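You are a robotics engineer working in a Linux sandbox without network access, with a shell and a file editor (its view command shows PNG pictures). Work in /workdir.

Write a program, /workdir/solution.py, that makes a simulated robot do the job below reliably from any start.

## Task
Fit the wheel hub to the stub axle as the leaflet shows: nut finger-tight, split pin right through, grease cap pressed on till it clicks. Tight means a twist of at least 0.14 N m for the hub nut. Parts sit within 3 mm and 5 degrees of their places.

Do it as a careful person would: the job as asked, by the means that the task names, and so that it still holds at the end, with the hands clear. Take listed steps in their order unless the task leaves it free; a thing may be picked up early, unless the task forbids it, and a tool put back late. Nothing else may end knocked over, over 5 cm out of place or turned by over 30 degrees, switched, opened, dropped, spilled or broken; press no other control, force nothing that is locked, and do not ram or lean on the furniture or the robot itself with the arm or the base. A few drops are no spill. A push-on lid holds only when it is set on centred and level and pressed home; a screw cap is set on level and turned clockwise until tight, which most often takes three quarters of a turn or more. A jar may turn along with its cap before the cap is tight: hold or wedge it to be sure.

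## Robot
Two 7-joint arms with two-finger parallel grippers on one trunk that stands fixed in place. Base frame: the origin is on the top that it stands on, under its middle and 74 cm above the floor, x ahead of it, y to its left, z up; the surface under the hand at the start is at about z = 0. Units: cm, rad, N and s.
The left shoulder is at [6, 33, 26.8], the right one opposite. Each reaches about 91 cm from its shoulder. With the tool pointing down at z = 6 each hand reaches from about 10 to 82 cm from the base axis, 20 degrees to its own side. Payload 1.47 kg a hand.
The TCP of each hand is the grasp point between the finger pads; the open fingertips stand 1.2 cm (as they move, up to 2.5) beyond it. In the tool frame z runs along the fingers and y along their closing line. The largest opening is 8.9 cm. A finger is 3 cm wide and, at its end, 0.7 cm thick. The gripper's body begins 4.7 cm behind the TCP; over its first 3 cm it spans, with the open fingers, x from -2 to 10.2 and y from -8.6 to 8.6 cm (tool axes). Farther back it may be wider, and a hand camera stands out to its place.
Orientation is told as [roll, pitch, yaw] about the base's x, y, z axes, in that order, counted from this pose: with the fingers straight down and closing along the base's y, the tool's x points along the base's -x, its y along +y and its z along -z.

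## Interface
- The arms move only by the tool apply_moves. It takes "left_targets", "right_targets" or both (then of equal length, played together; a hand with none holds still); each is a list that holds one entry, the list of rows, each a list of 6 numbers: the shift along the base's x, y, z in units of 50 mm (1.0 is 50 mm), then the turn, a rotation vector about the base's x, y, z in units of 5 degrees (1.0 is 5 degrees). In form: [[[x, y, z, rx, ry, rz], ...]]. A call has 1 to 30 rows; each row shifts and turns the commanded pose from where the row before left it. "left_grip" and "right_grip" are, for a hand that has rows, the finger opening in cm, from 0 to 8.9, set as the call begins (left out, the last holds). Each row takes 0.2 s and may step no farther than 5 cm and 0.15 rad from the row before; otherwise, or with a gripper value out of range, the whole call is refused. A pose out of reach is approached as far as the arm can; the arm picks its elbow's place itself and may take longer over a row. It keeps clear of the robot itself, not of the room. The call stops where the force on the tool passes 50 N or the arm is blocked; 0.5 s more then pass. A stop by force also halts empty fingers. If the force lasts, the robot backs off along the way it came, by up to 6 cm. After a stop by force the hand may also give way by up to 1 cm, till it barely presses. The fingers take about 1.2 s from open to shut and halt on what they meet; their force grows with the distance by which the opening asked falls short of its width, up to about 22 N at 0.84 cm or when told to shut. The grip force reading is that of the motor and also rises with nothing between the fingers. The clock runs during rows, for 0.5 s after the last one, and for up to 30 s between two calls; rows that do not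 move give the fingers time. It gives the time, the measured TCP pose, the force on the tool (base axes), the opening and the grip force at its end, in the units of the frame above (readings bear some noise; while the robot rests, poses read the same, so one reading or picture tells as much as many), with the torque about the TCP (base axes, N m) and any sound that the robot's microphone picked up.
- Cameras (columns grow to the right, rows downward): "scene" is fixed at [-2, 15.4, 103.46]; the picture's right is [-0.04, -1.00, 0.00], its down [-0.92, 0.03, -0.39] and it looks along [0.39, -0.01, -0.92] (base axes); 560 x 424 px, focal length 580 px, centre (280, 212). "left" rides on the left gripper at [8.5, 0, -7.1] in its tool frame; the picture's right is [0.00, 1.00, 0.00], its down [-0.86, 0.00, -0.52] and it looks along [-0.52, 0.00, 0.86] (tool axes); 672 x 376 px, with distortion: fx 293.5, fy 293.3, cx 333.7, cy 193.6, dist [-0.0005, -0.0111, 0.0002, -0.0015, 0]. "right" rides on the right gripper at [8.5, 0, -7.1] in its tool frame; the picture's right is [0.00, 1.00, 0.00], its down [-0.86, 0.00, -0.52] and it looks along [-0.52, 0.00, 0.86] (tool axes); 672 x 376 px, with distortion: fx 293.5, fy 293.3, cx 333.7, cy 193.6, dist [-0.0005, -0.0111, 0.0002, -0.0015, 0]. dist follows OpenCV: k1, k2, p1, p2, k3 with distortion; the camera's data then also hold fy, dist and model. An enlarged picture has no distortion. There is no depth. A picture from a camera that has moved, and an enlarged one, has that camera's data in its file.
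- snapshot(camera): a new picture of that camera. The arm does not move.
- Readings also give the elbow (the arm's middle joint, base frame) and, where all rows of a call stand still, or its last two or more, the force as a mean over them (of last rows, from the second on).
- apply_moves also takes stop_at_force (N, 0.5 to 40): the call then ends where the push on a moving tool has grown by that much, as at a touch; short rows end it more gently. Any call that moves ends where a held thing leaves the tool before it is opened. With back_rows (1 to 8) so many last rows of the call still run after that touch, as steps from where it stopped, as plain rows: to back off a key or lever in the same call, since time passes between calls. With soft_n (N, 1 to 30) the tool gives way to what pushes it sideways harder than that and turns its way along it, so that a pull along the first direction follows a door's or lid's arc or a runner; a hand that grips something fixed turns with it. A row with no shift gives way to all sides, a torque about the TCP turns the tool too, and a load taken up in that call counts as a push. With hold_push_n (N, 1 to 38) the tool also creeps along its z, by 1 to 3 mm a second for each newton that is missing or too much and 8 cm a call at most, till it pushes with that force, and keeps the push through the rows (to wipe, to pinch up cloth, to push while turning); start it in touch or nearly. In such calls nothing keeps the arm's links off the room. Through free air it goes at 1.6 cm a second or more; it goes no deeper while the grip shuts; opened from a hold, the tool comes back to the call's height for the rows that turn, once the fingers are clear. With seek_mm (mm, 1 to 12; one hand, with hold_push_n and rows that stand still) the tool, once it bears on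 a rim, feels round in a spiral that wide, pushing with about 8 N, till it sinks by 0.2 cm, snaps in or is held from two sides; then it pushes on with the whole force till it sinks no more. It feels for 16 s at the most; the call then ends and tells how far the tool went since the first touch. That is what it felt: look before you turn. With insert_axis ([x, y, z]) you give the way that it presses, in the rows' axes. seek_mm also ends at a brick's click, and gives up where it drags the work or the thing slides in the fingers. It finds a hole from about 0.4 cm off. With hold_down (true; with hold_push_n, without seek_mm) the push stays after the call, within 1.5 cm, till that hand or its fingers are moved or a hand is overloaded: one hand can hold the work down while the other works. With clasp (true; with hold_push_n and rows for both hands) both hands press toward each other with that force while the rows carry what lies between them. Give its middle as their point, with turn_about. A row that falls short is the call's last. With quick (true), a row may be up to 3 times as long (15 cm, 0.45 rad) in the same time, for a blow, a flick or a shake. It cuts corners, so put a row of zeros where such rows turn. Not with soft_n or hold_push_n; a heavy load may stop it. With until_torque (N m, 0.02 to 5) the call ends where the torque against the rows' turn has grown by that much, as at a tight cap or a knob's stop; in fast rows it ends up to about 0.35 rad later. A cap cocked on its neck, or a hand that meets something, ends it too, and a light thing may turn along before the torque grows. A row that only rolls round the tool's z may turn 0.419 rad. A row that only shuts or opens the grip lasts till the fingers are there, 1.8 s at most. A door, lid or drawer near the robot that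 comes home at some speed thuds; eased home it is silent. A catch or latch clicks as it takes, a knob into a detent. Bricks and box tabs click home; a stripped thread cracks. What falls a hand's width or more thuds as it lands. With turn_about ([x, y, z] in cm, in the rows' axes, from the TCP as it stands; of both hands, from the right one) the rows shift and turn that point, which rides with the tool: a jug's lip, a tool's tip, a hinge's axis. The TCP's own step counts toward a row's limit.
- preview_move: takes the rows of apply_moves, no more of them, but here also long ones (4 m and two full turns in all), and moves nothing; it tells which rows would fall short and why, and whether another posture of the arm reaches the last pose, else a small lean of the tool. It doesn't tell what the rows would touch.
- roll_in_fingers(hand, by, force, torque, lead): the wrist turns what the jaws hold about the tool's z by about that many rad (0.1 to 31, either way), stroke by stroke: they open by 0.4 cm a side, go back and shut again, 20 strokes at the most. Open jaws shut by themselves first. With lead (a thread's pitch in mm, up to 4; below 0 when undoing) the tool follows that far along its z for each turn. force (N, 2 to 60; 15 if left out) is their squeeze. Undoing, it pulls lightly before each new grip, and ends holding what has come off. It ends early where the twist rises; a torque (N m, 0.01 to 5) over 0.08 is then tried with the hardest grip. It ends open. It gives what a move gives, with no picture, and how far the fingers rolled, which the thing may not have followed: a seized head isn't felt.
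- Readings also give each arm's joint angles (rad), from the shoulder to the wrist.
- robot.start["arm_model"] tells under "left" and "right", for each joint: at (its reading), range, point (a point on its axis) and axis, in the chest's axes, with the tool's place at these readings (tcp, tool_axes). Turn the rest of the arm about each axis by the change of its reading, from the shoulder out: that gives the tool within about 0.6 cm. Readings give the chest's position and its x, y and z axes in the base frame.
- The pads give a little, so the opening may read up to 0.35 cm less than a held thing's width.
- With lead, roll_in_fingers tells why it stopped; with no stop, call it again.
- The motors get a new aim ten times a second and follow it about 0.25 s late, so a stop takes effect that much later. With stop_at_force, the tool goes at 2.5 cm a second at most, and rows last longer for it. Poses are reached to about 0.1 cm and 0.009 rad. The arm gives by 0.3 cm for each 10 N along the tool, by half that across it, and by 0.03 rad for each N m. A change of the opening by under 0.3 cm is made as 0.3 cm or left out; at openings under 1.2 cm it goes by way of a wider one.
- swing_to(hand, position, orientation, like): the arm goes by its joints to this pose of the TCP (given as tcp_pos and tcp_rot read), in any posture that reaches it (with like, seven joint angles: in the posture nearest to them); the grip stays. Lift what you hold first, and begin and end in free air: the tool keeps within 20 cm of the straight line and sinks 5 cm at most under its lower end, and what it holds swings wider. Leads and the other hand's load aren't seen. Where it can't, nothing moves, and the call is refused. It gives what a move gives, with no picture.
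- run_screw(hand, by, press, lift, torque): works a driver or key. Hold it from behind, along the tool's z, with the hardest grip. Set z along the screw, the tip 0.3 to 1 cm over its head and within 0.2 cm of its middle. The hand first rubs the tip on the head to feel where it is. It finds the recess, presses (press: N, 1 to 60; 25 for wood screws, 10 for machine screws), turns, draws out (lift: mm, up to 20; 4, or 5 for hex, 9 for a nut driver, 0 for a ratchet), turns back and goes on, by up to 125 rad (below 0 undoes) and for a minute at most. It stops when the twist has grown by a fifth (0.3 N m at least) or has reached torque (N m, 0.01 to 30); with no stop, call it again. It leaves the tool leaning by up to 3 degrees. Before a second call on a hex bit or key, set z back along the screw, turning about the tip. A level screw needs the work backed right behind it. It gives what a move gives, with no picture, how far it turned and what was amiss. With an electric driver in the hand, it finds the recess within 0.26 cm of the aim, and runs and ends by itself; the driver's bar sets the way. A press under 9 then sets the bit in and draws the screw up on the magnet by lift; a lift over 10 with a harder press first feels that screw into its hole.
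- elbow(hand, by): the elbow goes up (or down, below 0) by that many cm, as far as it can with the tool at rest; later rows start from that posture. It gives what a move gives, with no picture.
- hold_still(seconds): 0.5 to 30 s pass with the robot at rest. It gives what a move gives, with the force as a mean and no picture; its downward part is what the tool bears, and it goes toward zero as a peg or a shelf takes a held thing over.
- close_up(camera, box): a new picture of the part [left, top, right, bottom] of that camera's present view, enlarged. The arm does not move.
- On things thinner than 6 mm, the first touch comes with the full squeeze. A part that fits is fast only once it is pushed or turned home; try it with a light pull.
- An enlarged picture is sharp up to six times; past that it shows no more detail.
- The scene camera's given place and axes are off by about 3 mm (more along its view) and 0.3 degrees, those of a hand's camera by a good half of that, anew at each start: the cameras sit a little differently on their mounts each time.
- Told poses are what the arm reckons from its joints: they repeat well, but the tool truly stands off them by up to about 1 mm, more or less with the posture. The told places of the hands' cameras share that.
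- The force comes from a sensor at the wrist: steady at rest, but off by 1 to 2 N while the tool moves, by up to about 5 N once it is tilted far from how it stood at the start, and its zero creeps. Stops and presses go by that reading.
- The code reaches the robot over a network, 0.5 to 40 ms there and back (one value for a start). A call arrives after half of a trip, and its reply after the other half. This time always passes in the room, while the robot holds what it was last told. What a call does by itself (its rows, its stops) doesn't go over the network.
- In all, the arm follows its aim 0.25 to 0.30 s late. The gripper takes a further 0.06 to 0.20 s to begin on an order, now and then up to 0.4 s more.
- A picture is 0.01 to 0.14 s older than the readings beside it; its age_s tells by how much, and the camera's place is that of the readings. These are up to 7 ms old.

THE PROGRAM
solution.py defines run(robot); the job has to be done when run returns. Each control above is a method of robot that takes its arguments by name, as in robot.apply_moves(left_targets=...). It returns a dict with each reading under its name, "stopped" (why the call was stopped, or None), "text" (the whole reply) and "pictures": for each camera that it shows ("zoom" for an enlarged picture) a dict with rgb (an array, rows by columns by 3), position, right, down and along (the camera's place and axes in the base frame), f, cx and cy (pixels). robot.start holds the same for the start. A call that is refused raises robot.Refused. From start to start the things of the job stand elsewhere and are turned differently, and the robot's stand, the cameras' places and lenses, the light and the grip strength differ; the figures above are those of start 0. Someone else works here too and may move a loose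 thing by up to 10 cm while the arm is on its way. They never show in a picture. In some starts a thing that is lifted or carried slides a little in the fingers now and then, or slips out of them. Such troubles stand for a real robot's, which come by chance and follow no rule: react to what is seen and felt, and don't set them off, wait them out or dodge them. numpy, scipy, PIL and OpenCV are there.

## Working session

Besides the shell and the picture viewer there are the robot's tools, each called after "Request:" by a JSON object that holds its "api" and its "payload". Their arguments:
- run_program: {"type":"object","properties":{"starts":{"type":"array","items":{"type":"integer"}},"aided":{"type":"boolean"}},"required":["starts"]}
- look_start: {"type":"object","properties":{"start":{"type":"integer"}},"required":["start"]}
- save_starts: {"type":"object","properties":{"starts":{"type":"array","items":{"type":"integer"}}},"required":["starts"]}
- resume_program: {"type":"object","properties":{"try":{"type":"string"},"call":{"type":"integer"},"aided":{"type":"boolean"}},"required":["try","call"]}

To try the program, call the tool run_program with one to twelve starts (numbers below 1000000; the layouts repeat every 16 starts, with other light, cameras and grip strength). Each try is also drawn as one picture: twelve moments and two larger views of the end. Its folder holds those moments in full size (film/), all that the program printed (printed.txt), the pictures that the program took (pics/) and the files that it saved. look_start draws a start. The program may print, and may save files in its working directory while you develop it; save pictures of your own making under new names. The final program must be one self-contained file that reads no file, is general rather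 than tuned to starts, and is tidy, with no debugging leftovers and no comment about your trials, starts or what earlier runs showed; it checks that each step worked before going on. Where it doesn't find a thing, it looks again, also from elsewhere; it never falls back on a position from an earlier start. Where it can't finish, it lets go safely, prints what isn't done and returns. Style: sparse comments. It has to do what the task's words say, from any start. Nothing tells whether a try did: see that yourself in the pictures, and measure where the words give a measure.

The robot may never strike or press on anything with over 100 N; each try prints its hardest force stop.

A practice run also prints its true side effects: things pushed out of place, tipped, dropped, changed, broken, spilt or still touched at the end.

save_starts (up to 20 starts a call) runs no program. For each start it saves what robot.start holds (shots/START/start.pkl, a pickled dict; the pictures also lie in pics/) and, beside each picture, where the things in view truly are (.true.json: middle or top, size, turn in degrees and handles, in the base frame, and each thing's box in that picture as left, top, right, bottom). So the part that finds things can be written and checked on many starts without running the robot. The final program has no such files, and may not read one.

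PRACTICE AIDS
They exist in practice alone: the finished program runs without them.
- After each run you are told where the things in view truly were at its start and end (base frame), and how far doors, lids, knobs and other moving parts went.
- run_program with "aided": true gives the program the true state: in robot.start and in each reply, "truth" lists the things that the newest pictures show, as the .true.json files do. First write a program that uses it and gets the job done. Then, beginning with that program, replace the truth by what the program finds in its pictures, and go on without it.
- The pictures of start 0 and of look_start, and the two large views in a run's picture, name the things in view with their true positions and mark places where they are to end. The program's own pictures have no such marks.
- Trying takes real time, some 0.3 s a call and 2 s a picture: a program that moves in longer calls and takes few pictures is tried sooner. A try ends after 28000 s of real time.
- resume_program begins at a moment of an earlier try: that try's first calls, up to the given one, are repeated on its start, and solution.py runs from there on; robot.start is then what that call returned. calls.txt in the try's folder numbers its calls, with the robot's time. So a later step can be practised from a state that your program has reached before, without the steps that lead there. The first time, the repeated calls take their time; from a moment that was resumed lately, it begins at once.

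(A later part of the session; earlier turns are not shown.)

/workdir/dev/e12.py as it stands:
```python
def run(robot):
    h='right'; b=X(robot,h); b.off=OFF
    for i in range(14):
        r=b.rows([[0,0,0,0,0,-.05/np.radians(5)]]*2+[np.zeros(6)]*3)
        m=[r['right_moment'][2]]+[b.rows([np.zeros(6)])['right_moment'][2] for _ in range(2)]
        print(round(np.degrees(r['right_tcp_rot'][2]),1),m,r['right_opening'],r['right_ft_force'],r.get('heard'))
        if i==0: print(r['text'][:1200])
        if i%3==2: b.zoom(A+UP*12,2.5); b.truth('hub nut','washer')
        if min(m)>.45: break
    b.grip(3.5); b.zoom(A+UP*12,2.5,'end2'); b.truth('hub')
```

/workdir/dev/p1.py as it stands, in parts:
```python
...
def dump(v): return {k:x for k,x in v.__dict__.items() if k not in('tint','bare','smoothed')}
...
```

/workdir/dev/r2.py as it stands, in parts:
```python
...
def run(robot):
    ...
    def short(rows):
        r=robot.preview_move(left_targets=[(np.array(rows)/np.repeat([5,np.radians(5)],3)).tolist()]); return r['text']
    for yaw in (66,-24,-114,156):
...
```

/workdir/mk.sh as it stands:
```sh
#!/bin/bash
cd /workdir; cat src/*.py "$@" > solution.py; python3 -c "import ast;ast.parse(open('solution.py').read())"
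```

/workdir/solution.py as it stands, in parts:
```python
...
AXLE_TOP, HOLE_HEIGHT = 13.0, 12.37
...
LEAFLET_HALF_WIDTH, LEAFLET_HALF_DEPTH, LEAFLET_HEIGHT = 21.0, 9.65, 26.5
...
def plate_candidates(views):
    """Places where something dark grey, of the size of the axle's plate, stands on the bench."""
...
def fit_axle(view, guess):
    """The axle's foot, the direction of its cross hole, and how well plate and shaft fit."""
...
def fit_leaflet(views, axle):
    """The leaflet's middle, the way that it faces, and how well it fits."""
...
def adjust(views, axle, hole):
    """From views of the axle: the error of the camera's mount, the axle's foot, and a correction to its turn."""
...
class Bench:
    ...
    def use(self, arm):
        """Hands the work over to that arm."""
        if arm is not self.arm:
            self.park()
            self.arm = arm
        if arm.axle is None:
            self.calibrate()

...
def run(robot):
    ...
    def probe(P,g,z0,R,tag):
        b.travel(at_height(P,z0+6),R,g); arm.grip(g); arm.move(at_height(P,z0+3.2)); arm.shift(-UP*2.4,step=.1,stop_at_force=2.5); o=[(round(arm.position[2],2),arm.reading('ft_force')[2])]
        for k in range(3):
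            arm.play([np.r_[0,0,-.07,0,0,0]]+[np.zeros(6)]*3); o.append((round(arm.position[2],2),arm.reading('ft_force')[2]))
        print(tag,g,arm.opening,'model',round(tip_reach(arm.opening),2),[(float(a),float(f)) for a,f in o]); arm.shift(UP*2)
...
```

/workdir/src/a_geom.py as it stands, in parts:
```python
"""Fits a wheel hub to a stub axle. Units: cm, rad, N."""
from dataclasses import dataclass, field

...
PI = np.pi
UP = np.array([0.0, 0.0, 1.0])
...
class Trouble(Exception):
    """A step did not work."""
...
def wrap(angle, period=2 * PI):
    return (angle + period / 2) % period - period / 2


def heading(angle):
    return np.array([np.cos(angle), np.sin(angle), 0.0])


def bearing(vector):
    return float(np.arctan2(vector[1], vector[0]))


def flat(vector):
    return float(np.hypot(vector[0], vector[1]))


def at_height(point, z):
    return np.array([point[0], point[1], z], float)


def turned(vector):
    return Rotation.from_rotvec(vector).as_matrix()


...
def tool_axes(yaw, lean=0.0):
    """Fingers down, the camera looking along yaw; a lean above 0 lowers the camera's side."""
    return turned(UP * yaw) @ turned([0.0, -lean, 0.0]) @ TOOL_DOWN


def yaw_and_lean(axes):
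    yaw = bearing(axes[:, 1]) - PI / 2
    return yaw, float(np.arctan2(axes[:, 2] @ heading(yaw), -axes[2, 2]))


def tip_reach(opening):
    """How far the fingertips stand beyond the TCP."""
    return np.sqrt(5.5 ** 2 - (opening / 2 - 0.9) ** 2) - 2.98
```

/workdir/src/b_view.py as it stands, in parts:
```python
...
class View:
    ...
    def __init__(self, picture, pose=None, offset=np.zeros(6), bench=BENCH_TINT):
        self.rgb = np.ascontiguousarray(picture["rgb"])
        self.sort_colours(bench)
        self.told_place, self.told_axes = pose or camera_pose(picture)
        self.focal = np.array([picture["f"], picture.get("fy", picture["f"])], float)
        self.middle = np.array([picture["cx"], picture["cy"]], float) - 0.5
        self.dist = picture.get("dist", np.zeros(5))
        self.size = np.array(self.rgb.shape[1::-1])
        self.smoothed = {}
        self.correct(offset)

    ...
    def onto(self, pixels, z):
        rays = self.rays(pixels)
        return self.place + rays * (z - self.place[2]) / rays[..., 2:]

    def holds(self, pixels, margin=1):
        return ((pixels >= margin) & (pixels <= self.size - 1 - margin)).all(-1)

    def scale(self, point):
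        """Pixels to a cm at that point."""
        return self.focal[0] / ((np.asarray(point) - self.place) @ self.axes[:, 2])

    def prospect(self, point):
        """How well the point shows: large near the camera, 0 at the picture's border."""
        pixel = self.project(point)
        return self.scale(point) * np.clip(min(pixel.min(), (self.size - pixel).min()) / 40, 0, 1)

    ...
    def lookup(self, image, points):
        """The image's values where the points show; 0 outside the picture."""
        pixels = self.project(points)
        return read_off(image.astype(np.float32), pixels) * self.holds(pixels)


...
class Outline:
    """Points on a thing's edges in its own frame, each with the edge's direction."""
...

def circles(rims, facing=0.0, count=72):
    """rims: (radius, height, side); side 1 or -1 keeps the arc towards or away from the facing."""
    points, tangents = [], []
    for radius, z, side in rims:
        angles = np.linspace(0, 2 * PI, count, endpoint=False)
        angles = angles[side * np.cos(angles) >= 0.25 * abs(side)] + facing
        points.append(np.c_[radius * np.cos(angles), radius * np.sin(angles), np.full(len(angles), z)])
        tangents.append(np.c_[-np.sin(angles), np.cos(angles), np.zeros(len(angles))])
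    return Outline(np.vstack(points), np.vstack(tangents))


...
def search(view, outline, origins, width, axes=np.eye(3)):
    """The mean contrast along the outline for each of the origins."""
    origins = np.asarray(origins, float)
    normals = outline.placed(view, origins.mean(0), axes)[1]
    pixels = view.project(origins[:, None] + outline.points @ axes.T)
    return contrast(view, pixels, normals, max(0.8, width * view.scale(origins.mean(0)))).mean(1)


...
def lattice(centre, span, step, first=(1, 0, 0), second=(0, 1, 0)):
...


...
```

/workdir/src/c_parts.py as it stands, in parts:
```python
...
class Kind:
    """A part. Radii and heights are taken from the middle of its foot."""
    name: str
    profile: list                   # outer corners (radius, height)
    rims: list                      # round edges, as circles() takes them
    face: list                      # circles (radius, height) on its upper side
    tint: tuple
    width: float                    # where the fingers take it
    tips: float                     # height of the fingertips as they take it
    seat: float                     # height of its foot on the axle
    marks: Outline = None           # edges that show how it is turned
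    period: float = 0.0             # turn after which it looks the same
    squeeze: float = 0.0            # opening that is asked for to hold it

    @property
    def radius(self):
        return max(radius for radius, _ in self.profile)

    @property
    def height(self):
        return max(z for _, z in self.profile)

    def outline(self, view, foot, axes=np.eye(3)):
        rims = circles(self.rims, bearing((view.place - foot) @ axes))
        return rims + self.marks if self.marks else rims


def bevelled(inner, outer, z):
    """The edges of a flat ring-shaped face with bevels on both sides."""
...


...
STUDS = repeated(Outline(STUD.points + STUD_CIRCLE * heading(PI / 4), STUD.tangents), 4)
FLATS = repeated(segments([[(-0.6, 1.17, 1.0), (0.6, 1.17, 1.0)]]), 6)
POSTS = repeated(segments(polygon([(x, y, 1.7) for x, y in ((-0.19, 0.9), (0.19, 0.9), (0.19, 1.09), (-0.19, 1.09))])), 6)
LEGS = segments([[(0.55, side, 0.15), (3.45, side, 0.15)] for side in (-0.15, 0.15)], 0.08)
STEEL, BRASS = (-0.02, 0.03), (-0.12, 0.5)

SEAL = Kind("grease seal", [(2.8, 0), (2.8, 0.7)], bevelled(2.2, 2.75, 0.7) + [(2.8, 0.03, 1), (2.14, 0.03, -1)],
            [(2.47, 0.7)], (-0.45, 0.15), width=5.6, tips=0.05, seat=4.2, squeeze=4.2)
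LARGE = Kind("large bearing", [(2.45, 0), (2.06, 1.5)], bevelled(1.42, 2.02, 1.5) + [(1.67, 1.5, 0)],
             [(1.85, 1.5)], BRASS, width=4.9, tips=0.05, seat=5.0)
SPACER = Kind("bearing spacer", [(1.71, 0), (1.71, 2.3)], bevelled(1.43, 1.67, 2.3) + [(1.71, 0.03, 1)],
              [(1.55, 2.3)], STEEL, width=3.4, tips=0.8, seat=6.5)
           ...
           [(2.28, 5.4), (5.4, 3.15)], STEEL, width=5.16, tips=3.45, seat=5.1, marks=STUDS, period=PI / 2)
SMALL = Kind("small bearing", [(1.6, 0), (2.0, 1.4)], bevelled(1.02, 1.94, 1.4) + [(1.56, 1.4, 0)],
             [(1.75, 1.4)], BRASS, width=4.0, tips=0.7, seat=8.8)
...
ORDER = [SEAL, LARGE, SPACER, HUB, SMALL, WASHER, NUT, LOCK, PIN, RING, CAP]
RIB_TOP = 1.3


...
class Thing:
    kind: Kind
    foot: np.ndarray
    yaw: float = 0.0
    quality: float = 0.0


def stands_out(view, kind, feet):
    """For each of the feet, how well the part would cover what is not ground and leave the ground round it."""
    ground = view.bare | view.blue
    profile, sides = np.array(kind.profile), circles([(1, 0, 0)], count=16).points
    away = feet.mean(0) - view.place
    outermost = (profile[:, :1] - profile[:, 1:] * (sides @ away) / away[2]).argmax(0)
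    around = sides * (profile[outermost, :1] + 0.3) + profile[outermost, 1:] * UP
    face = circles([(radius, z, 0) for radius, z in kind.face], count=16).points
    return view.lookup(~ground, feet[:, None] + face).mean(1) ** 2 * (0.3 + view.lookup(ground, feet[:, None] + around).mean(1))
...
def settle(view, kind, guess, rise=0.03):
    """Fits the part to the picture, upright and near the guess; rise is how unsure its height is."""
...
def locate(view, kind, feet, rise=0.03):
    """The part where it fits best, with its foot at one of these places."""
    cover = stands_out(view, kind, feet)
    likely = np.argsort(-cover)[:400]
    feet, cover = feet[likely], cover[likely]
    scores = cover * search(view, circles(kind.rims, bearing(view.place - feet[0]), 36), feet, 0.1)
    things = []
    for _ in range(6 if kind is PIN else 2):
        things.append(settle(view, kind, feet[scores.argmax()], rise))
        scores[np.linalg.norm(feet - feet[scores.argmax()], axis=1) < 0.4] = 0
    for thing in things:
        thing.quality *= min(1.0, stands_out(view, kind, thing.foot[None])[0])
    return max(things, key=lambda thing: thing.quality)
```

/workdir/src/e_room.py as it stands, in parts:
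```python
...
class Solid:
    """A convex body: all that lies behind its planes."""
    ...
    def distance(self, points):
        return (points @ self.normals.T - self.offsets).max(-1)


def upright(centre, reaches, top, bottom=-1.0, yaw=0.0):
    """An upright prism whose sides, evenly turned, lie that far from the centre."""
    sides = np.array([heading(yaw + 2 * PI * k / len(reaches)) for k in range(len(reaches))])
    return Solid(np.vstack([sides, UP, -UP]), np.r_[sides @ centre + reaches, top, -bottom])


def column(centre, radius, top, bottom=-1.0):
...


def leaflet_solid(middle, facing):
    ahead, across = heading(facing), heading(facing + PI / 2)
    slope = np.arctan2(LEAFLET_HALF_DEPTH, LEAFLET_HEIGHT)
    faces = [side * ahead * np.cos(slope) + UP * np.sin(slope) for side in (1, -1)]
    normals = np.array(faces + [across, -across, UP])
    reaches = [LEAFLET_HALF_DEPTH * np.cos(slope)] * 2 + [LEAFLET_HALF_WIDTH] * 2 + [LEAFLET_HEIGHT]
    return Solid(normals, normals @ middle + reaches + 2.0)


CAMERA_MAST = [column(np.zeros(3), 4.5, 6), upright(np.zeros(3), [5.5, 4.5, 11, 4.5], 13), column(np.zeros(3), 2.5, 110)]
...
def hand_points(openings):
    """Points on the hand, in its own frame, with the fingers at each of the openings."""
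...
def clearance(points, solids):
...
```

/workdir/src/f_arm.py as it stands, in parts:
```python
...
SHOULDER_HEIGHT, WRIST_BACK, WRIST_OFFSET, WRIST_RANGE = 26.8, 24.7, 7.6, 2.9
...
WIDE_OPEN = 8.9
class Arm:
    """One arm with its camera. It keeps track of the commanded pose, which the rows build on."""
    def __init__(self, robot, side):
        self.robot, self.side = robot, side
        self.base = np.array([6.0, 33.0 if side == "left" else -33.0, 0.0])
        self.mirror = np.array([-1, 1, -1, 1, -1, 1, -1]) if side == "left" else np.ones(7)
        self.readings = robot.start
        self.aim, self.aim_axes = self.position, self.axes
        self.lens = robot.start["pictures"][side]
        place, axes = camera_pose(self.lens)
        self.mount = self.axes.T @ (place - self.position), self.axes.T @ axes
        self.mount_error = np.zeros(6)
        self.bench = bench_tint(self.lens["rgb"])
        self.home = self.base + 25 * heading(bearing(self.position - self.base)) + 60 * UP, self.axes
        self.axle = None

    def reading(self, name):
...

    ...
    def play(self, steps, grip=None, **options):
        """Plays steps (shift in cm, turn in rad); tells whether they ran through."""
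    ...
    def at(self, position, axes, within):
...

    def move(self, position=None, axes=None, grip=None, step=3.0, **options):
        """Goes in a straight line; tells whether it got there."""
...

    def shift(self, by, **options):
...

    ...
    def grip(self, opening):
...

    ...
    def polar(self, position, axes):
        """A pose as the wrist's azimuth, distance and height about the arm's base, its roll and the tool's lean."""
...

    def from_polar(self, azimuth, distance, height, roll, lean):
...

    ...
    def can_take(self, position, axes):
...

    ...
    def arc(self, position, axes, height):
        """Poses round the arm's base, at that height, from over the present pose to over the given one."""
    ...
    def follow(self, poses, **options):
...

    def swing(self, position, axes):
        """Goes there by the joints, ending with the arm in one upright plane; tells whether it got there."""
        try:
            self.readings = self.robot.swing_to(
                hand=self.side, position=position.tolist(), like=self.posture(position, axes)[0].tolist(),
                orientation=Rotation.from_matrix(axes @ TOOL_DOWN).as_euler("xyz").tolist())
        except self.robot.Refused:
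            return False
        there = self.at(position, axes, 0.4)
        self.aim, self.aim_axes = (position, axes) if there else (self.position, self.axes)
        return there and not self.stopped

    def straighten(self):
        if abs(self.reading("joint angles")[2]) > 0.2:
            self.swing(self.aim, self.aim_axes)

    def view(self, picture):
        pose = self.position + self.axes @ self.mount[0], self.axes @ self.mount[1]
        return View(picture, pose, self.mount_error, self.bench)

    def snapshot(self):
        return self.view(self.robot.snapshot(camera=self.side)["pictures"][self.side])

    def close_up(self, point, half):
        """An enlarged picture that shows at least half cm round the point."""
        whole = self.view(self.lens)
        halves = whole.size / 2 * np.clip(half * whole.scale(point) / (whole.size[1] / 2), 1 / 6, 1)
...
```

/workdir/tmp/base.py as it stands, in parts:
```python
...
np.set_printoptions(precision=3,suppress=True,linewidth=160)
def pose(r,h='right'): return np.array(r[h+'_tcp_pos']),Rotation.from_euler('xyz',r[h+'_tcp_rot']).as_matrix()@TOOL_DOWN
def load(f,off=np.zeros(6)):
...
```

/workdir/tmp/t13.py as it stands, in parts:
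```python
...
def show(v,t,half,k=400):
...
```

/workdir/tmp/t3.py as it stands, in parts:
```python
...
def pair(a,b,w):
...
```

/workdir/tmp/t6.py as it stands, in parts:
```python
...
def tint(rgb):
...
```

View /workdir/tmp/m.png

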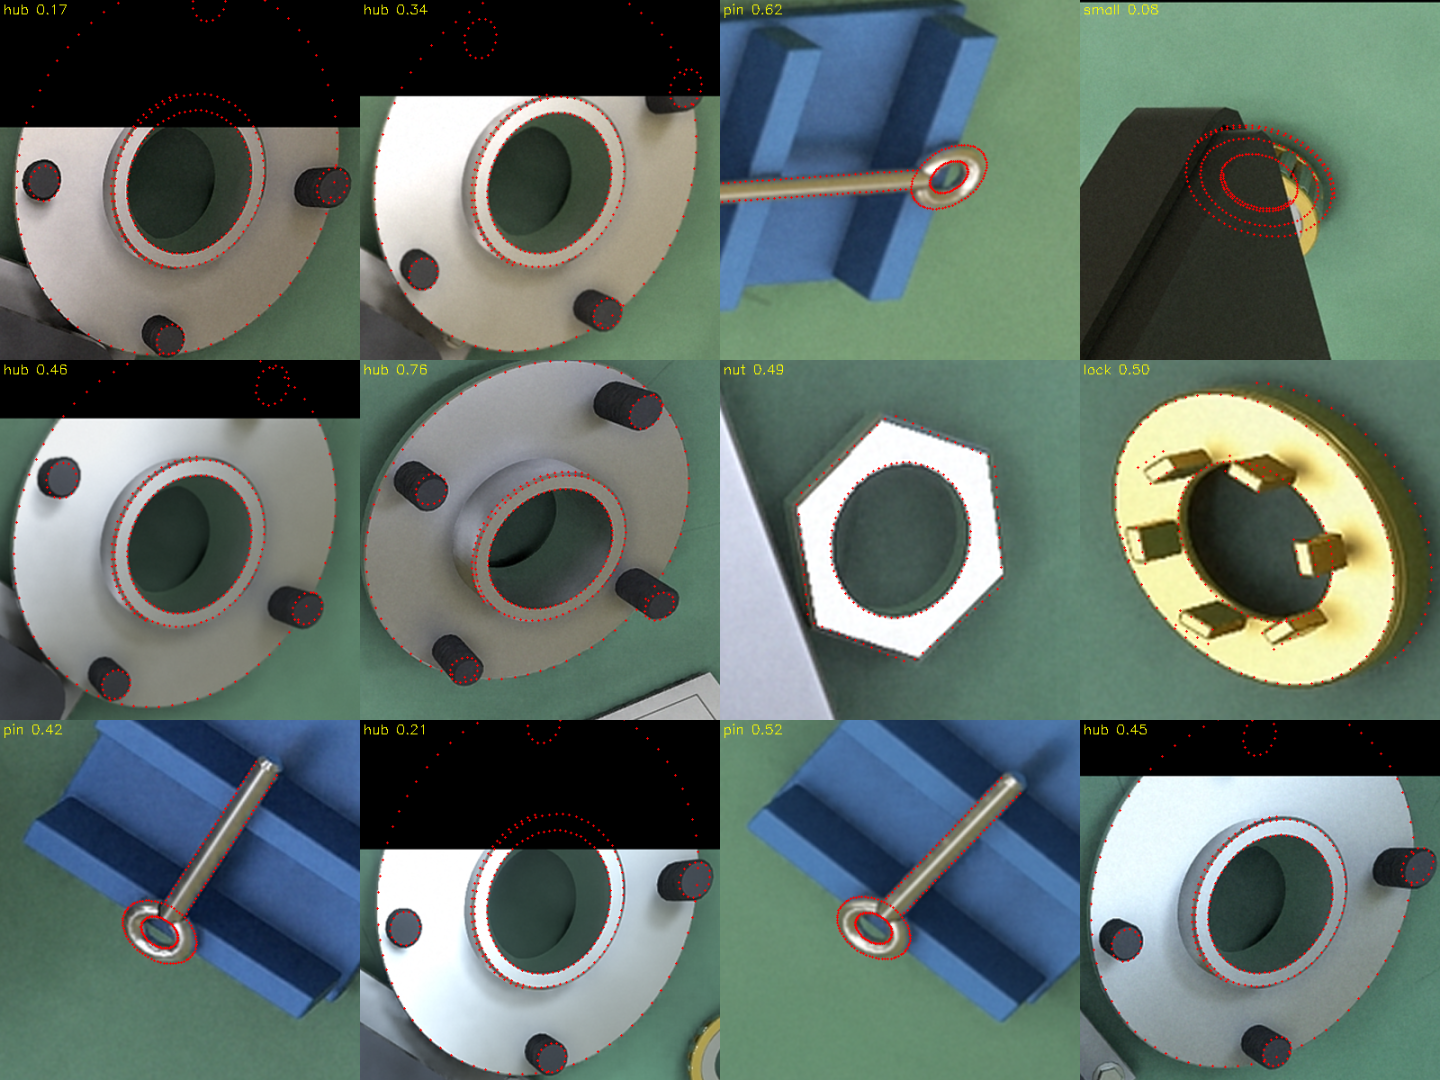

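```bash
cd /workdir && python3 - <<'E'
s=open('src/b_view.py').read()
s=s.replace('''def circles(rims, facing=0.0, count=72):''','''def circles(rims, facing=0.0, count=None):''')
s=s.replace('''np.linspace(0, 2 * PI, count, endpoint=False)''','''np.linspace(0, 2 * PI, count or int(np.clip(45 * radius, 16, 72)), endpoint=False)''')
open('src/b_view.py','w').write(s)

s=open('src/c_parts.py').read()
s=s.replace('''    tint: tuple
    width: float                    # where the fingers take it
    tips: float                     # height of the fingertips as they take it
''','''    colour: tuple                   # bounds of that side's two tints and of its brightness
    width: float                    # where the fingers take it
    tips: tuple                     # between which heights the fingertips may lie
''')
a=s.index('STEEL, BRASS ='); b=s.index('ORDER =')
s=s[:a]+'''STEEL, BLACK = ((-0.15, -0.15, 0.5), (0.12, 0.4, 9)), ((-0.15, -0.2, 0), (0.18, 0.25, 0.85))
BRASS, BROWN = ((-0.3, -0.1, 0.5), (0.1, 1.3, 9)), ((-0.6, 0, 0.2), (-0.15, 0.4, 1.0))
ORANGE = (-1, 0.4, 0.4), (-0.2, 1.5, 9)

SEAL = Kind("grease seal", [(2.8, 0), (2.8, 0.7)], bevelled(2.2, 2.75, 0.7) + [(2.8, 0.03, 1), (2.14, 0.03, -1)],
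            [(2.47, 0.7)], BROWN, width=5.6, tips=(0, 0.3), seat=4.2, squeeze=4.2)
LARGE = Kind("large bearing", [(2.45, 0), (2.06, 1.5)], bevelled(1.42, 2.02, 1.5) + [(1.67, 1.5, 0)],
             [(1.85, 1.5)], BRASS, width=4.8, tips=(0, 0.3), seat=5.0)
SPACER = Kind("bearing spacer", [(1.71, 0), (1.71, 2.3)], bevelled(1.43, 1.67, 2.3) + [(1.71, 0.03, 1)],
              [(1.55, 2.3)], BLACK, width=3.4, tips=(0.5, 1.5), seat=6.5)
HUB = Kind("wheel hub", [(2.9, 0), (5.7, 2.55), (5.7, 3.15), (2.58, 5.4)],
           [(2.06, 5.4, 0), (2.49, 5.4, 0), (2.58, 5.3, 1), (5.68, 3.15, 0)],
           [(2.28, 5.4), (5.4, 3.15)], STEEL, width=5.16, tips=(3.35, 4.0), seat=5.05, marks=STUDS, period=PI / 2)
SMALL = Kind("small bearing", [(1.6, 0), (2.0, 1.4)], bevelled(1.02, 1.94, 1.4) + [(1.56, 1.4, 0)],
             [(1.75, 1.4)], BRASS, width=4.0, tips=(0.45, 1.0), seat=8.8)
WASHER = Kind("thrust washer", [(1.8, 0), (1.8, 0.5)], bevelled(0.9, 1.75, 0.5),
              [(1.1, 0.5), (1.55, 0.5)], STEEL, width=3.6, tips=(0.07, 0.27), seat=10.2)
NUT = Kind("hub nut", [(1.39, 0), (1.39, 1.0)], [(0.83, 1.0, 0)],
           [(1.0, 1.0)], STEEL, width=2.4, tips=(0.1, 0.65), seat=11.6, marks=FLATS, period=PI / 3)
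LOCK = Kind("nut lock", [(1.66, 0), (1.66, 0.87), (1.1, 1.7)], [(0.88, 0.87, 0), (1.59, 0.87, 0), (1.65, 0.03, 1)],
            [(1.38, 0.87)], BRASS, width=3.3, tips=(0.1, 0.55), seat=11.0, marks=POSTS, period=PI / 3)
PIN = Kind("split pin", [(0.52, 0), (0.52, 0.3)], [(0.5, 0.15, 0), (0.25, 0.15, 0)],
           [(0.38, 0.2)], STEEL, width=1.0, tips=(0, 0.06), seat=12.05, marks=LEGS, period=2 * PI)
RING = Kind("centring ring", [(2.95, 0), (2.95, 1.0)], bevelled(2.68, 2.9, 1.0) + [(2.95, 0.03, 1)],
            [(2.79, 1.0)], ORANGE, width=5.9, tips=(0.1, 0.55), seat=8.15)
CAP = Kind("grease cap", [(2.8, 0), (2.8, 0.85), (2.4, 3.56), (2.08, 3.9)],
           [(2.08, 3.9, 0), (2.4, 3.56, 1), (2.78, 0.85, 1)],
           [(0.7, 3.9), (1.7, 3.9)], STEEL, width=4.85, tips=(1.5, 2.5), seat=9.8)
'''+s[b:]
s=s.replace('''RIB_TOP = 1.3
''','''RIB_TOP, EYE_TO_MIDDLE = 1.3, 1.55
''')
s=s.replace('''    quality: float = 0.0

''','''    quality: float = 0.0

    @property
    def middle(self):
        return self.foot + EYE_TO_MIDDLE * heading(self.yaw) * (self.kind is PIN)

    @property
    def radius(self):
        return self.kind.radius + EYE_TO_MIDDLE * (self.kind is PIN)

''',1)
s=s.replace('''        thing.quality *= min(1.0, stands_out(view, kind, thing.foot[None])[0])
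    return max(things, key=lambda thing: thing.quality)
''','''        thing.quality *= min(1.0, stands_out(view, kind, thing.foot[None])[0]) * (1.0 if coloured(view, thing) else 0.5)
    return max(things, key=lambda thing: thing.quality)


def coloured(view, thing):
    face = thing.foot + circles([(radius, z, 0) for radius, z in thing.kind.face], count=16).points
    colour = [np.median(view.lookup(image, face)) for image in (view.tint[..., 0], view.tint[..., 1], view.light)]
    return np.all(np.clip(colour, *thing.kind.colour) == colour)


def on_rest(view, thing):
    return view.lookup(view.blue, thing.middle + circles([(thing.radius + 0.2, 0, 0)], count=24).points).mean() > 0.25


def recognise(view, kind, place, span, rise=0.03):
    """The part as it lies on the bench or on the parts rest, within span of the place."""
    thing = locate(view, kind, lattice(at_height(place, 0), span, 0.2), rise)
    if view.blue.mean() > 0.005:
        thing.quality *= not on_rest(view, thing)
        raised = locate(view, kind, lattice(at_height(place, RIB_TOP), span, 0.2), rise)
        if raised.quality > thing.quality and on_rest(view, raised):
            return raised
    return thing
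''')
open('src/c_parts.py','w').write(s)

s=open('src/e_room.py').read()
s=s.replace('''        return (points @ self.normals.T - self.offsets).max(-1)
''','''        return (points @ self.normals.T - self.offsets).max(-1)

    def hit_by(self, origin, rays, margin):
        slopes = rays @ self.normals.T
        lengths = (self.offsets + margin - self.normals @ origin) / np.where(slopes == 0, 1e-9, slopes)
        return np.where(slopes < 0, lengths, 0).max(1) < np.where(slopes < 0, np.inf, lengths).min(1)
''')
s=s.replace('''def leaflet_solid''','''def solid_of(thing):
    return column(thing.middle, thing.radius, thing.foot[2] + thing.kind.height)


def leaflet_solid''')
s+='''

def unexplained(view, solids):
    """Patches on the bench that none of the solids accounts for, each as its middle and its size in cm."""
    odd = ~view.bare[::2, ::2]
    rows, columns = np.nonzero(odd)
    rays = view.rays(2 * np.c_[columns, rows])
    odd[rows, columns] = ~np.any([solid.hit_by(view.place, rays, 0.4) for solid in solids], axis=0)
    labels, count = ndimage.label(ndimage.binary_dilation(odd), np.ones((3, 3)))
    patches = []
    for label in range(1, count + 1):
        patch = labels == label
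        pixels = 2.0 * np.argwhere(patch & odd)[:, ::-1]
        if len(pixels) < 5 or not view.holds(pixels, 3).all():
            continue
        places = view.onto(pixels, 1.0)
        middle = (places.min(0) + places.max(0)) / 2
        size = np.linalg.norm(places - middle, axis=1).max()
        around = view.bare[::2, ::2][ndimage.binary_dilation(patch, iterations=2) & ~patch]
        if 0.5 < size < 16 and view.scale(middle) > 3.5 and around.mean() > 0.25:
            patches.append((middle, size))
    return patches
'''
open('src/e_room.py','w').write(s)

s=open('src/f_arm.py').read()
s=s.replace('''        self.home = self.base + 25 * heading(bearing(self.position - self.base)) + 60 * UP, self.axes
''','''        self.home = self.base + 25 * heading(bearing(self.position - self.base)) + 60 * UP
''')
s=s.replace('''    def straighten(self):
        if abs(self.reading("joint angles")[2]) > 0.2:
            self.swing(self.aim, self.aim_axes)
''','''    def straighten(self):
        """Brings the elbow back into the arm's plane and the wrist off its stop, where they have strayed."""
        pose = self.polar(self.aim, self.aim_axes)
        if abs(self.reading("joint angles")[2]) > 0.2 or abs(self.wrist_roll - pose[3]) > 0.5:
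            pose[3] = np.clip(pose[3], -WRIST_RANGE, WRIST_RANGE)
            self.swing(*self.from_polar(*pose))

    def outward_yaw(self, point):
        """The yaw that puts the camera on the far side of the point, with the wrist in the middle of its range."""
        return bearing(point - self.base) + PI

    def holding(self):
        return self.opening > 0.5 and self.reading("finger_force") > 2.5
''')
open('src/f_arm.py','w').write(s)
E
cat > src/g_bench.py <<'E'


# ---------------------------------------------------------------- getting about and finding things

class Bench:
    """What is known of the bench, and the ways of the arms over it."""

    def __init__(self, robot):
        self.arms = [Arm(robot, side) for side in ("left", "right")]
        self.arm = self.arms[0]
        self.axle, self.hole = None, 0.0
        self.room, self.stack, self.rest = list(CAMERA_MAST), [], []
        self.loose, self.to_fit = {}, list(ORDER)
        self.load = np.zeros((0, 3))

    def other(self, arm):
        return self.arms[arm is self.arms[0]]

    def obstacles(self, arm, without=None):
        loose = [solid_of(thing) for thing in self.loose.values() if thing is not without]
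        rest = self.rest if without is None or without.foot[2] < RIB_TOP / 2 else []
        return self.room + self.stack + loose + rest + self.other(arm).solids()

    def travel(self, position, axes, grip=None):
        """Rises as far as needed, goes round to the pose and comes down on it."""
        arm = self.arm
        solids = self.obstacles(arm)
        points = np.vstack([hand_points([arm.opening, grip or arm.opening]), self.load])
        lowest = max(arm.aim[2], position[2])
        ways = [arm.arc(position, axes, height) for height in np.arange(lowest, max(lowest + 1, 42), 3.0)]
        gaps = [min(arm.clearance(*pose, points, solids) for pose in way[1:]) for way in ways]
        enough = min(1.5, max(gaps) - 0.2)
        way = next(way for way, gap in zip(ways, gaps) if gap >= enough)
        there = way[0][0][2] - arm.aim[2] < 0.1 or arm.move(way[0][0])
        there = there and arm.follow(way[1:], grip=grip)
        if there:
            arm.straighten()
        if not (there and (arm.at(position, axes, 0.15) or arm.move(position, axes))):
            raise Trouble(f"the {arm.side} arm was held up on its way")

    def park(self):
        self.travel(self.arm.home, tool_axes(self.arm.outward_yaw(self.arm.home)))

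    def use(self, arm):
        """Hands the work over to that arm."""
        if arm is not self.arm:
            self.park()
            self.arm = arm
        if arm.axle is None:
            arm.straighten()
            self.calibrate()

    def find_fixtures(self):
        """Draws both arms back, then finds the axle, the leaflet and the wall."""
        for arm in self.arms:
            arm.move(arm.home)
        views = []
        for yaw, lean in ((0, 0), (0, -0.3), (0.6, -0.1), (-0.6, -0.1)):
            for arm in self.arms:
                if views[1:] and not arm.move(arm.home, tool_axes(yaw, lean)):
                    arm.swing(arm.home, tool_axes(yaw, lean))
                views.append(arm.snapshot())
            if self.find_axle(views[-2:]) and self.find_leaflet(views):
                break
        else:
            raise Trouble("the stub axle and its leaflet were not found")
        before = self.axle + 10 * heading(self.hole + PI / 2)
        self.arm = min(self.arms, key=lambda arm: flat(before - arm.base))
        self.use(self.arm)

    def find_axle(self, views):
        for guess in plate_candidates(views):
            if self.axle is None:
                _, arm = max(zip(views, self.arms), key=lambda pair: pair[0].prospect(guess))
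                foot, hole, quality = fit_axle(arm.close_up(guess + 5 * UP, 11), guess)
                if quality > 0.5:
                    self.axle, self.hole = foot, hole
        return self.axle is not None

    def find_leaflet(self, views):
        """Also settles the way of the pin: from the right, as one faces the leaflet."""
        middle, facing, quality = fit_leaflet(views, self.axle)
        if quality < 0.12:
            return False
        self.hole = facing - PI / 2 + wrap(self.hole - facing + PI / 2, PI)
        out = heading(self.hole + PI / 2)
        back_edge = min(np.percentile(view.onto(np.argwhere(view.bare)[:, ::-1], 0) @ out, 0.5) for view in views[:2])
        wall = np.clip(back_edge, middle @ out - 20, middle @ out - LEAFLET_HALF_DEPTH)
        self.room += [leaflet_solid(middle, facing), Solid(out[None], np.array([wall + 1]))]
        return True

    def calibrate(self):
        """Looks at the axle from several sides to learn where it is for this arm and how the camera sits."""
        arm, views = self.arm, []
        for roll, height in ((0.0, 23), (1.9, 17.5), (0.8, 22), (0.0, 17.5), (-1.9, 17.5), (-0.8, 22)):
            self.travel(self.axle + height * UP, tool_axes(arm.outward_yaw(self.axle) - roll), WIDE_OPEN)
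            views.append(arm.close_up(self.axle + 8 * UP, 5.5))
        axle = adjust(views, self.axle, self.hole)[1]
        axle[2] = self.touch(axle + AXLE_TOP * UP) - AXLE_TOP
        arm.mount_error, arm.axle, turn = adjust(views, axle, self.hole)
        self.axle, self.hole = at_height(arm.axle, 0), self.hole + turn
        self.stack[:4] = [upright(self.axle, [6.0] * 4, 1.2, yaw=self.hole),
                          upright(self.axle, [4.6, 5.0] * 2, 4.3, yaw=self.hole),
                          column(self.axle, 1.4, 9.0), column(self.axle, 0.9, AXLE_TOP)]
        arm.shift(3 * UP, grip=WIDE_OPEN)

    def touch(self, point):
        """The height at which the shut fingertips meet something at about that point."""
        arm = self.arm
        yaw = yaw_and_lean(arm.aim_axes)[0]
        arm.move(at_height(point, max(arm.aim[2], point[2] + 5)), tool_axes(yaw))
        arm.grip(0)
        arm.move(point + (tip_reach(0) + 0.7) * UP)
        if arm.shift(-1.4 * UP, step=0.1, stop_at_force=2.5):
            raise Trouble("nothing was felt under the fingertips")
        return arm.position[2] - tip_reach(0)

    def viewpoints(self, near):
        """Places to look from: over where a thing was, over the axle, then along the bench with either arm."""
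        along, out = heading(self.hole), heading(self.hole + PI / 2)
        first = self.arm
        if near is not None:
            for roll in (0.0, 2.0, -2.0):
                yaw = first.outward_yaw(near) - roll
                yield first, at_height(near - 5 * heading(yaw), 27), tool_axes(yaw)
        for arm in (first, self.other(first)):
            for place in (0 * UP, 22 * along + 8 * out, -22 * along + 8 * out, 42 * along + 10 * out, -42 * along + 10 * out):
                for roll in (-2.36, -0.79, 0.79, 2.36):
                    yield arm, self.axle + place + 33 * UP, tool_axes(arm.outward_yaw(self.axle + place) - roll)

    def find(self, kinds, near=None):
        """Looks from one place after another till these parts are found."""
        for arm, position, axes in self.viewpoints(near):
            if all(kind in self.loose for kind in kinds):
                break
            points = hand_points([WIDE_OPEN])
            if arm.can_take(position, axes) and arm.clearance(position, axes, points, self.obstacles(arm)) > 1:
                try:
                    self.use(arm)
                    self.travel(position, axes, WIDE_OPEN)
                except Trouble:
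                    continue
                self.look_round()
        missing = [kind.name for kind in kinds if kind not in self.loose]
        if missing:
            raise Trouble("not found: " + ", ".join(missing))

    def look_round(self):
        """Takes a close look at everything in view that is not known yet."""
        arm = self.arm
        known = self.room[:-1] + self.stack + [solid_of(thing) for thing in self.loose.values()]
        known += [column(each.base, 7.0, 30) for each in self.arms]
        if all(kind in self.loose or kind not in self.to_fit for kind in (WASHER, PIN)):
            known += self.rest
        for middle, size in unexplained(arm.snapshot(), known):
            view = arm.close_up(middle, size + 2.5)
            self.note_rest(view)
            things = [recognise(view, kind, middle, size + 1.5) for kind in self.to_fit]
            taken = []
            for thing in sorted(things, key=lambda thing: -thing.quality):
                taken_up = any(flat(thing.middle - other.middle) < max(thing.radius, other.radius) for other in taken)
                if thing.quality > 0.42 and not taken_up:
                    taken.append(thing)
                    self.note(thing)

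    def note(self, thing):
        for other in list(self.loose.values()):
            if other.kind is not thing.kind and flat(thing.middle - other.middle) < max(thing.radius, other.radius):
                if other.quality > thing.quality:
                    return
                del self.loose[other.kind]
        if thing.kind not in self.loose or thing.quality > self.loose[thing.kind].quality - 0.15:
            self.loose[thing.kind] = thing

    def note_rest(self, view):
        blue = ndimage.binary_opening(view.blue, iterations=2)
        if blue.sum() > 500:
            places = view.onto(np.argwhere(blue)[::5, ::-1], 0.6)
            middle, sides, degrees = cv2.minAreaRect(places[:, :2].astype(np.float32))
            if 8 < max(sides) < 13:
                self.rest = [upright(at_height(middle, 0), np.tile(sides, 2) / 2, RIB_TOP, yaw=np.radians(degrees))]
E
cat > src/h_job.py <<'E'


# ---------------------------------------------------------------- taking and holding

FINGER_HALF_WIDTH, PALM, HOVER = 1.5, 4.4, 7.0


@dataclass
class Grasp:
    """A way to take a part; turn counts from the part's yaw where that matters, shift goes towards the camera."""
    arm: Arm
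    turn: float
    lean: float
    shift: float

    def yaw(self, thing):
        return self.turn + (thing.yaw if thing.kind.marks else 0)

    def slant(self):
        """How much higher than their lowest corner the fingertips cross the part."""
        return (FINGER_HALF_WIDTH + self.shift * np.sign(self.lean)) * abs(np.sin(self.lean))

    def pose(self, thing):
        kind, axes = thing.kind, tool_axes(self.yaw(thing), self.lean)
        crossing = thing.foot + (kind.tips[0] + self.slant()) * UP
        return crossing + axes @ [self.shift, 0, -tip_reach(kind.squeeze or kind.width)], axes

    def resembles(self, other):
        return self.arm is other.arm and self.lean == other.lean and abs(wrap(self.turn - other.turn)) < 0.6


def grasps(arm, kind):
    """The ways to take such a part, each with what speaks against it."""
    if kind is PIN:
        ways = [(0, 0, 1.25), (PI, 0, -1.25), (0, -0.15, 1.25), (PI, 0.15, -1.25)]
    else:
        turns = np.arange(0, 2 * PI, PI / 2 if kind is HUB else PI / 36)
        shifts = (0,) if kind is HUB else (0, 0.4, 0.8, -0.4, -0.8)
        ways = product(turns, (0, 0.1, 0.2, 0.3, 0.4, -0.12), shifts)
    for way in ways:
        grasp = Grasp(arm, *way)
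        if kind.tips[0] + grasp.slant() <= kind.tips[1]:
            askew = abs(wrap(grasp.turn, PI / 3)) if kind is NUT else 0.3 * grasp.turn if kind is PIN else 0
            yield 8 * abs(grasp.lean) + (kind is not PIN) * abs(grasp.shift) + 2 * askew, grasp


def open_for(kind):
    return kind.width + (1.2 if kind.radius < 2.6 or kind is HUB else 1.5)


@dataclass
class Hold:
    """How a part sits in the hand: its foot and its axes in the tool's frame."""
    kind: Kind
    offset: np.ndarray
    axes: np.ndarray

    def foot(self, arm):
        return arm.position + arm.axes @ self.offset

    def tool_pose(self, foot, yaw):
        """Where the tool has to be for the part to stand upright there."""
        axes = turned(UP * yaw) @ self.axes.T
        return foot - axes @ self.offset, axes

    def points(self):
        if self.kind is PIN:
            return self.offset + LEGS.points[::6] @ self.axes.T
        return self.offset + circles([(radius, z, 0) for radius, z in self.kind.profile], count=16).points @ self.axes.T


def measure_hold(arm, hold):
    """Looks at the part between the fingers; gives the hold as it is now, or None where the part does not show."""
    kind, foot, axes = hold.kind, hold.foot(arm), arm.axes @ hold.axes
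    centre = foot + axes @ [EYE_TO_MIDDLE * (kind is PIN), 0, kind.height * 0.6]
    view = arm.close_up(centre, max(kind.radius, 2.0) + 0.8)
    ahead, across, down = arm.axes.T
    outline = kind.outline(view, foot, axes)
    if kind.squeeze:
        squash = arm.opening / kind.width
        shape = hold.axes.T @ np.diag([1 + 0.3 * (1 - squash), squash, 1]) @ hold.axes
        outline = Outline(outline.points @ shape, outline.tangents @ shape)
    sink = 0.02 if kind is PIN else 1.0
    best = 0, None, None
    for pitch in (0,) if kind is PIN else (0, 0.12, -0.12, 0.3, -0.3):
        pitched, found = turned(across * pitch) @ axes, foot
        rims = outline if kind is PIN or not kind.marks else circles(kind.rims, bearing((view.place - foot) @ axes))
        for span, step in ((1.2, 0.1), (0.1, 0.03)):
            feet = lattice(found, (span, min(span, sink)), step, ahead, down)
            found = feet[search(view, rims, feet, 0.6 * step, pitched).argmax()]
        if kind.marks:
            turns = np.linspace(-0.2, 0.2, 21) if kind in (PIN, HUB) else np.arange(-0.5, 0.5, 0.03) * kind.period
            pitched = max((pitched @ turned(UP * turn) for turn in turns),
                          key=lambda turn: search(view, kind.marks, [found], 0.04, turn)[0])
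            outline = kind.outline(view, found, pitched)

        def pose(v):
            return found + arm.axes @ v[:3], turned(across * v[3]) @ pitched @ turned(UP * v[4])

        spread = [1, 0.06, sink, 0.005 if kind is PIN else 0.1, 0.1 if kind.marks else 1e-4]
        fitted = pose(fit(view, outline, pose, spread, (0.08, 0.05, 0.03, 0.02))[0])
        best = max(best, (sharpness(view, outline, *fitted), *fitted), key=lambda entry: entry[0])
        if best[0] > 0.6:
            break
    quality, foot, axes = best
    return Hold(kind, arm.axes.T @ (foot - arm.position), arm.axes.T @ axes) if quality > 0.3 else None


# ---------------------------------------------------------------- the job

NUT_SEAT, THREAD_LEAD, TIGHT = 10.7, 0.15, 0.27
HUB_TOP = HUB.seat + HUB.height
PIN_PAST_MIDDLE = 0.16


class Job(Bench):
    def __init__(self, robot):
        super().__init__(robot)
        self.way_back = None

    def plan_grasp(self, thing, tried):
        """The best way to take the thing, with either arm."""
        kind, ways = thing.kind, []
        for arm in self.arms:
            outward = arm.outward_yaw(thing.foot)
            for cost, grasp in grasps(arm, kind):
                roll = abs(wrap(outward - grasp.yaw(thing)))
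                cost += 0.15 * roll + 3 * sum(grasp.resembles(other) for other in tried)
                ways.append((cost + (0 if arm is self.arm else 1.5 if arm.axle is not None else 2.5), grasp))
        points = hand_points([open_for(kind), kind.width])
        solids = {arm: self.obstacles(arm, thing) for arm in self.arms}
        if self.arm.position[2] < 50:
            solids[self.other(self.arm)][-1] = column(self.arm.home, 11.0, 110, 57)
        least, best = np.inf, None
        for cost, grasp in sorted(ways, key=lambda way: way[0]):
            if cost >= least:
                break
            arm, (position, axes) = grasp.arm, grasp.pose(thing)
            hover = position - HOVER * axes[:, 2]
            if not (arm.can_take(position, axes) and arm.can_take(hover, axes)):
                continue
            crowding = 0
            for place in (position, (position + hover) / 2, hover, hover + 4 * UP, hover + 8 * UP):
                gap = arm.clearance(place, axes, points, solids[arm])
                crowding = max(crowding, np.interp(gap, [-0.6, 0, 0.3, 0.8, 2], [30, 8, 3, 0.8, 0], left=np.inf))
                if cost + crowding >= least:
                    break
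            else:
                least, best = cost + crowding, grasp
        if best is None:
            raise Trouble(f"there is no room to take the {kind.name}")
        return best

    def approach(self, kind, tried):
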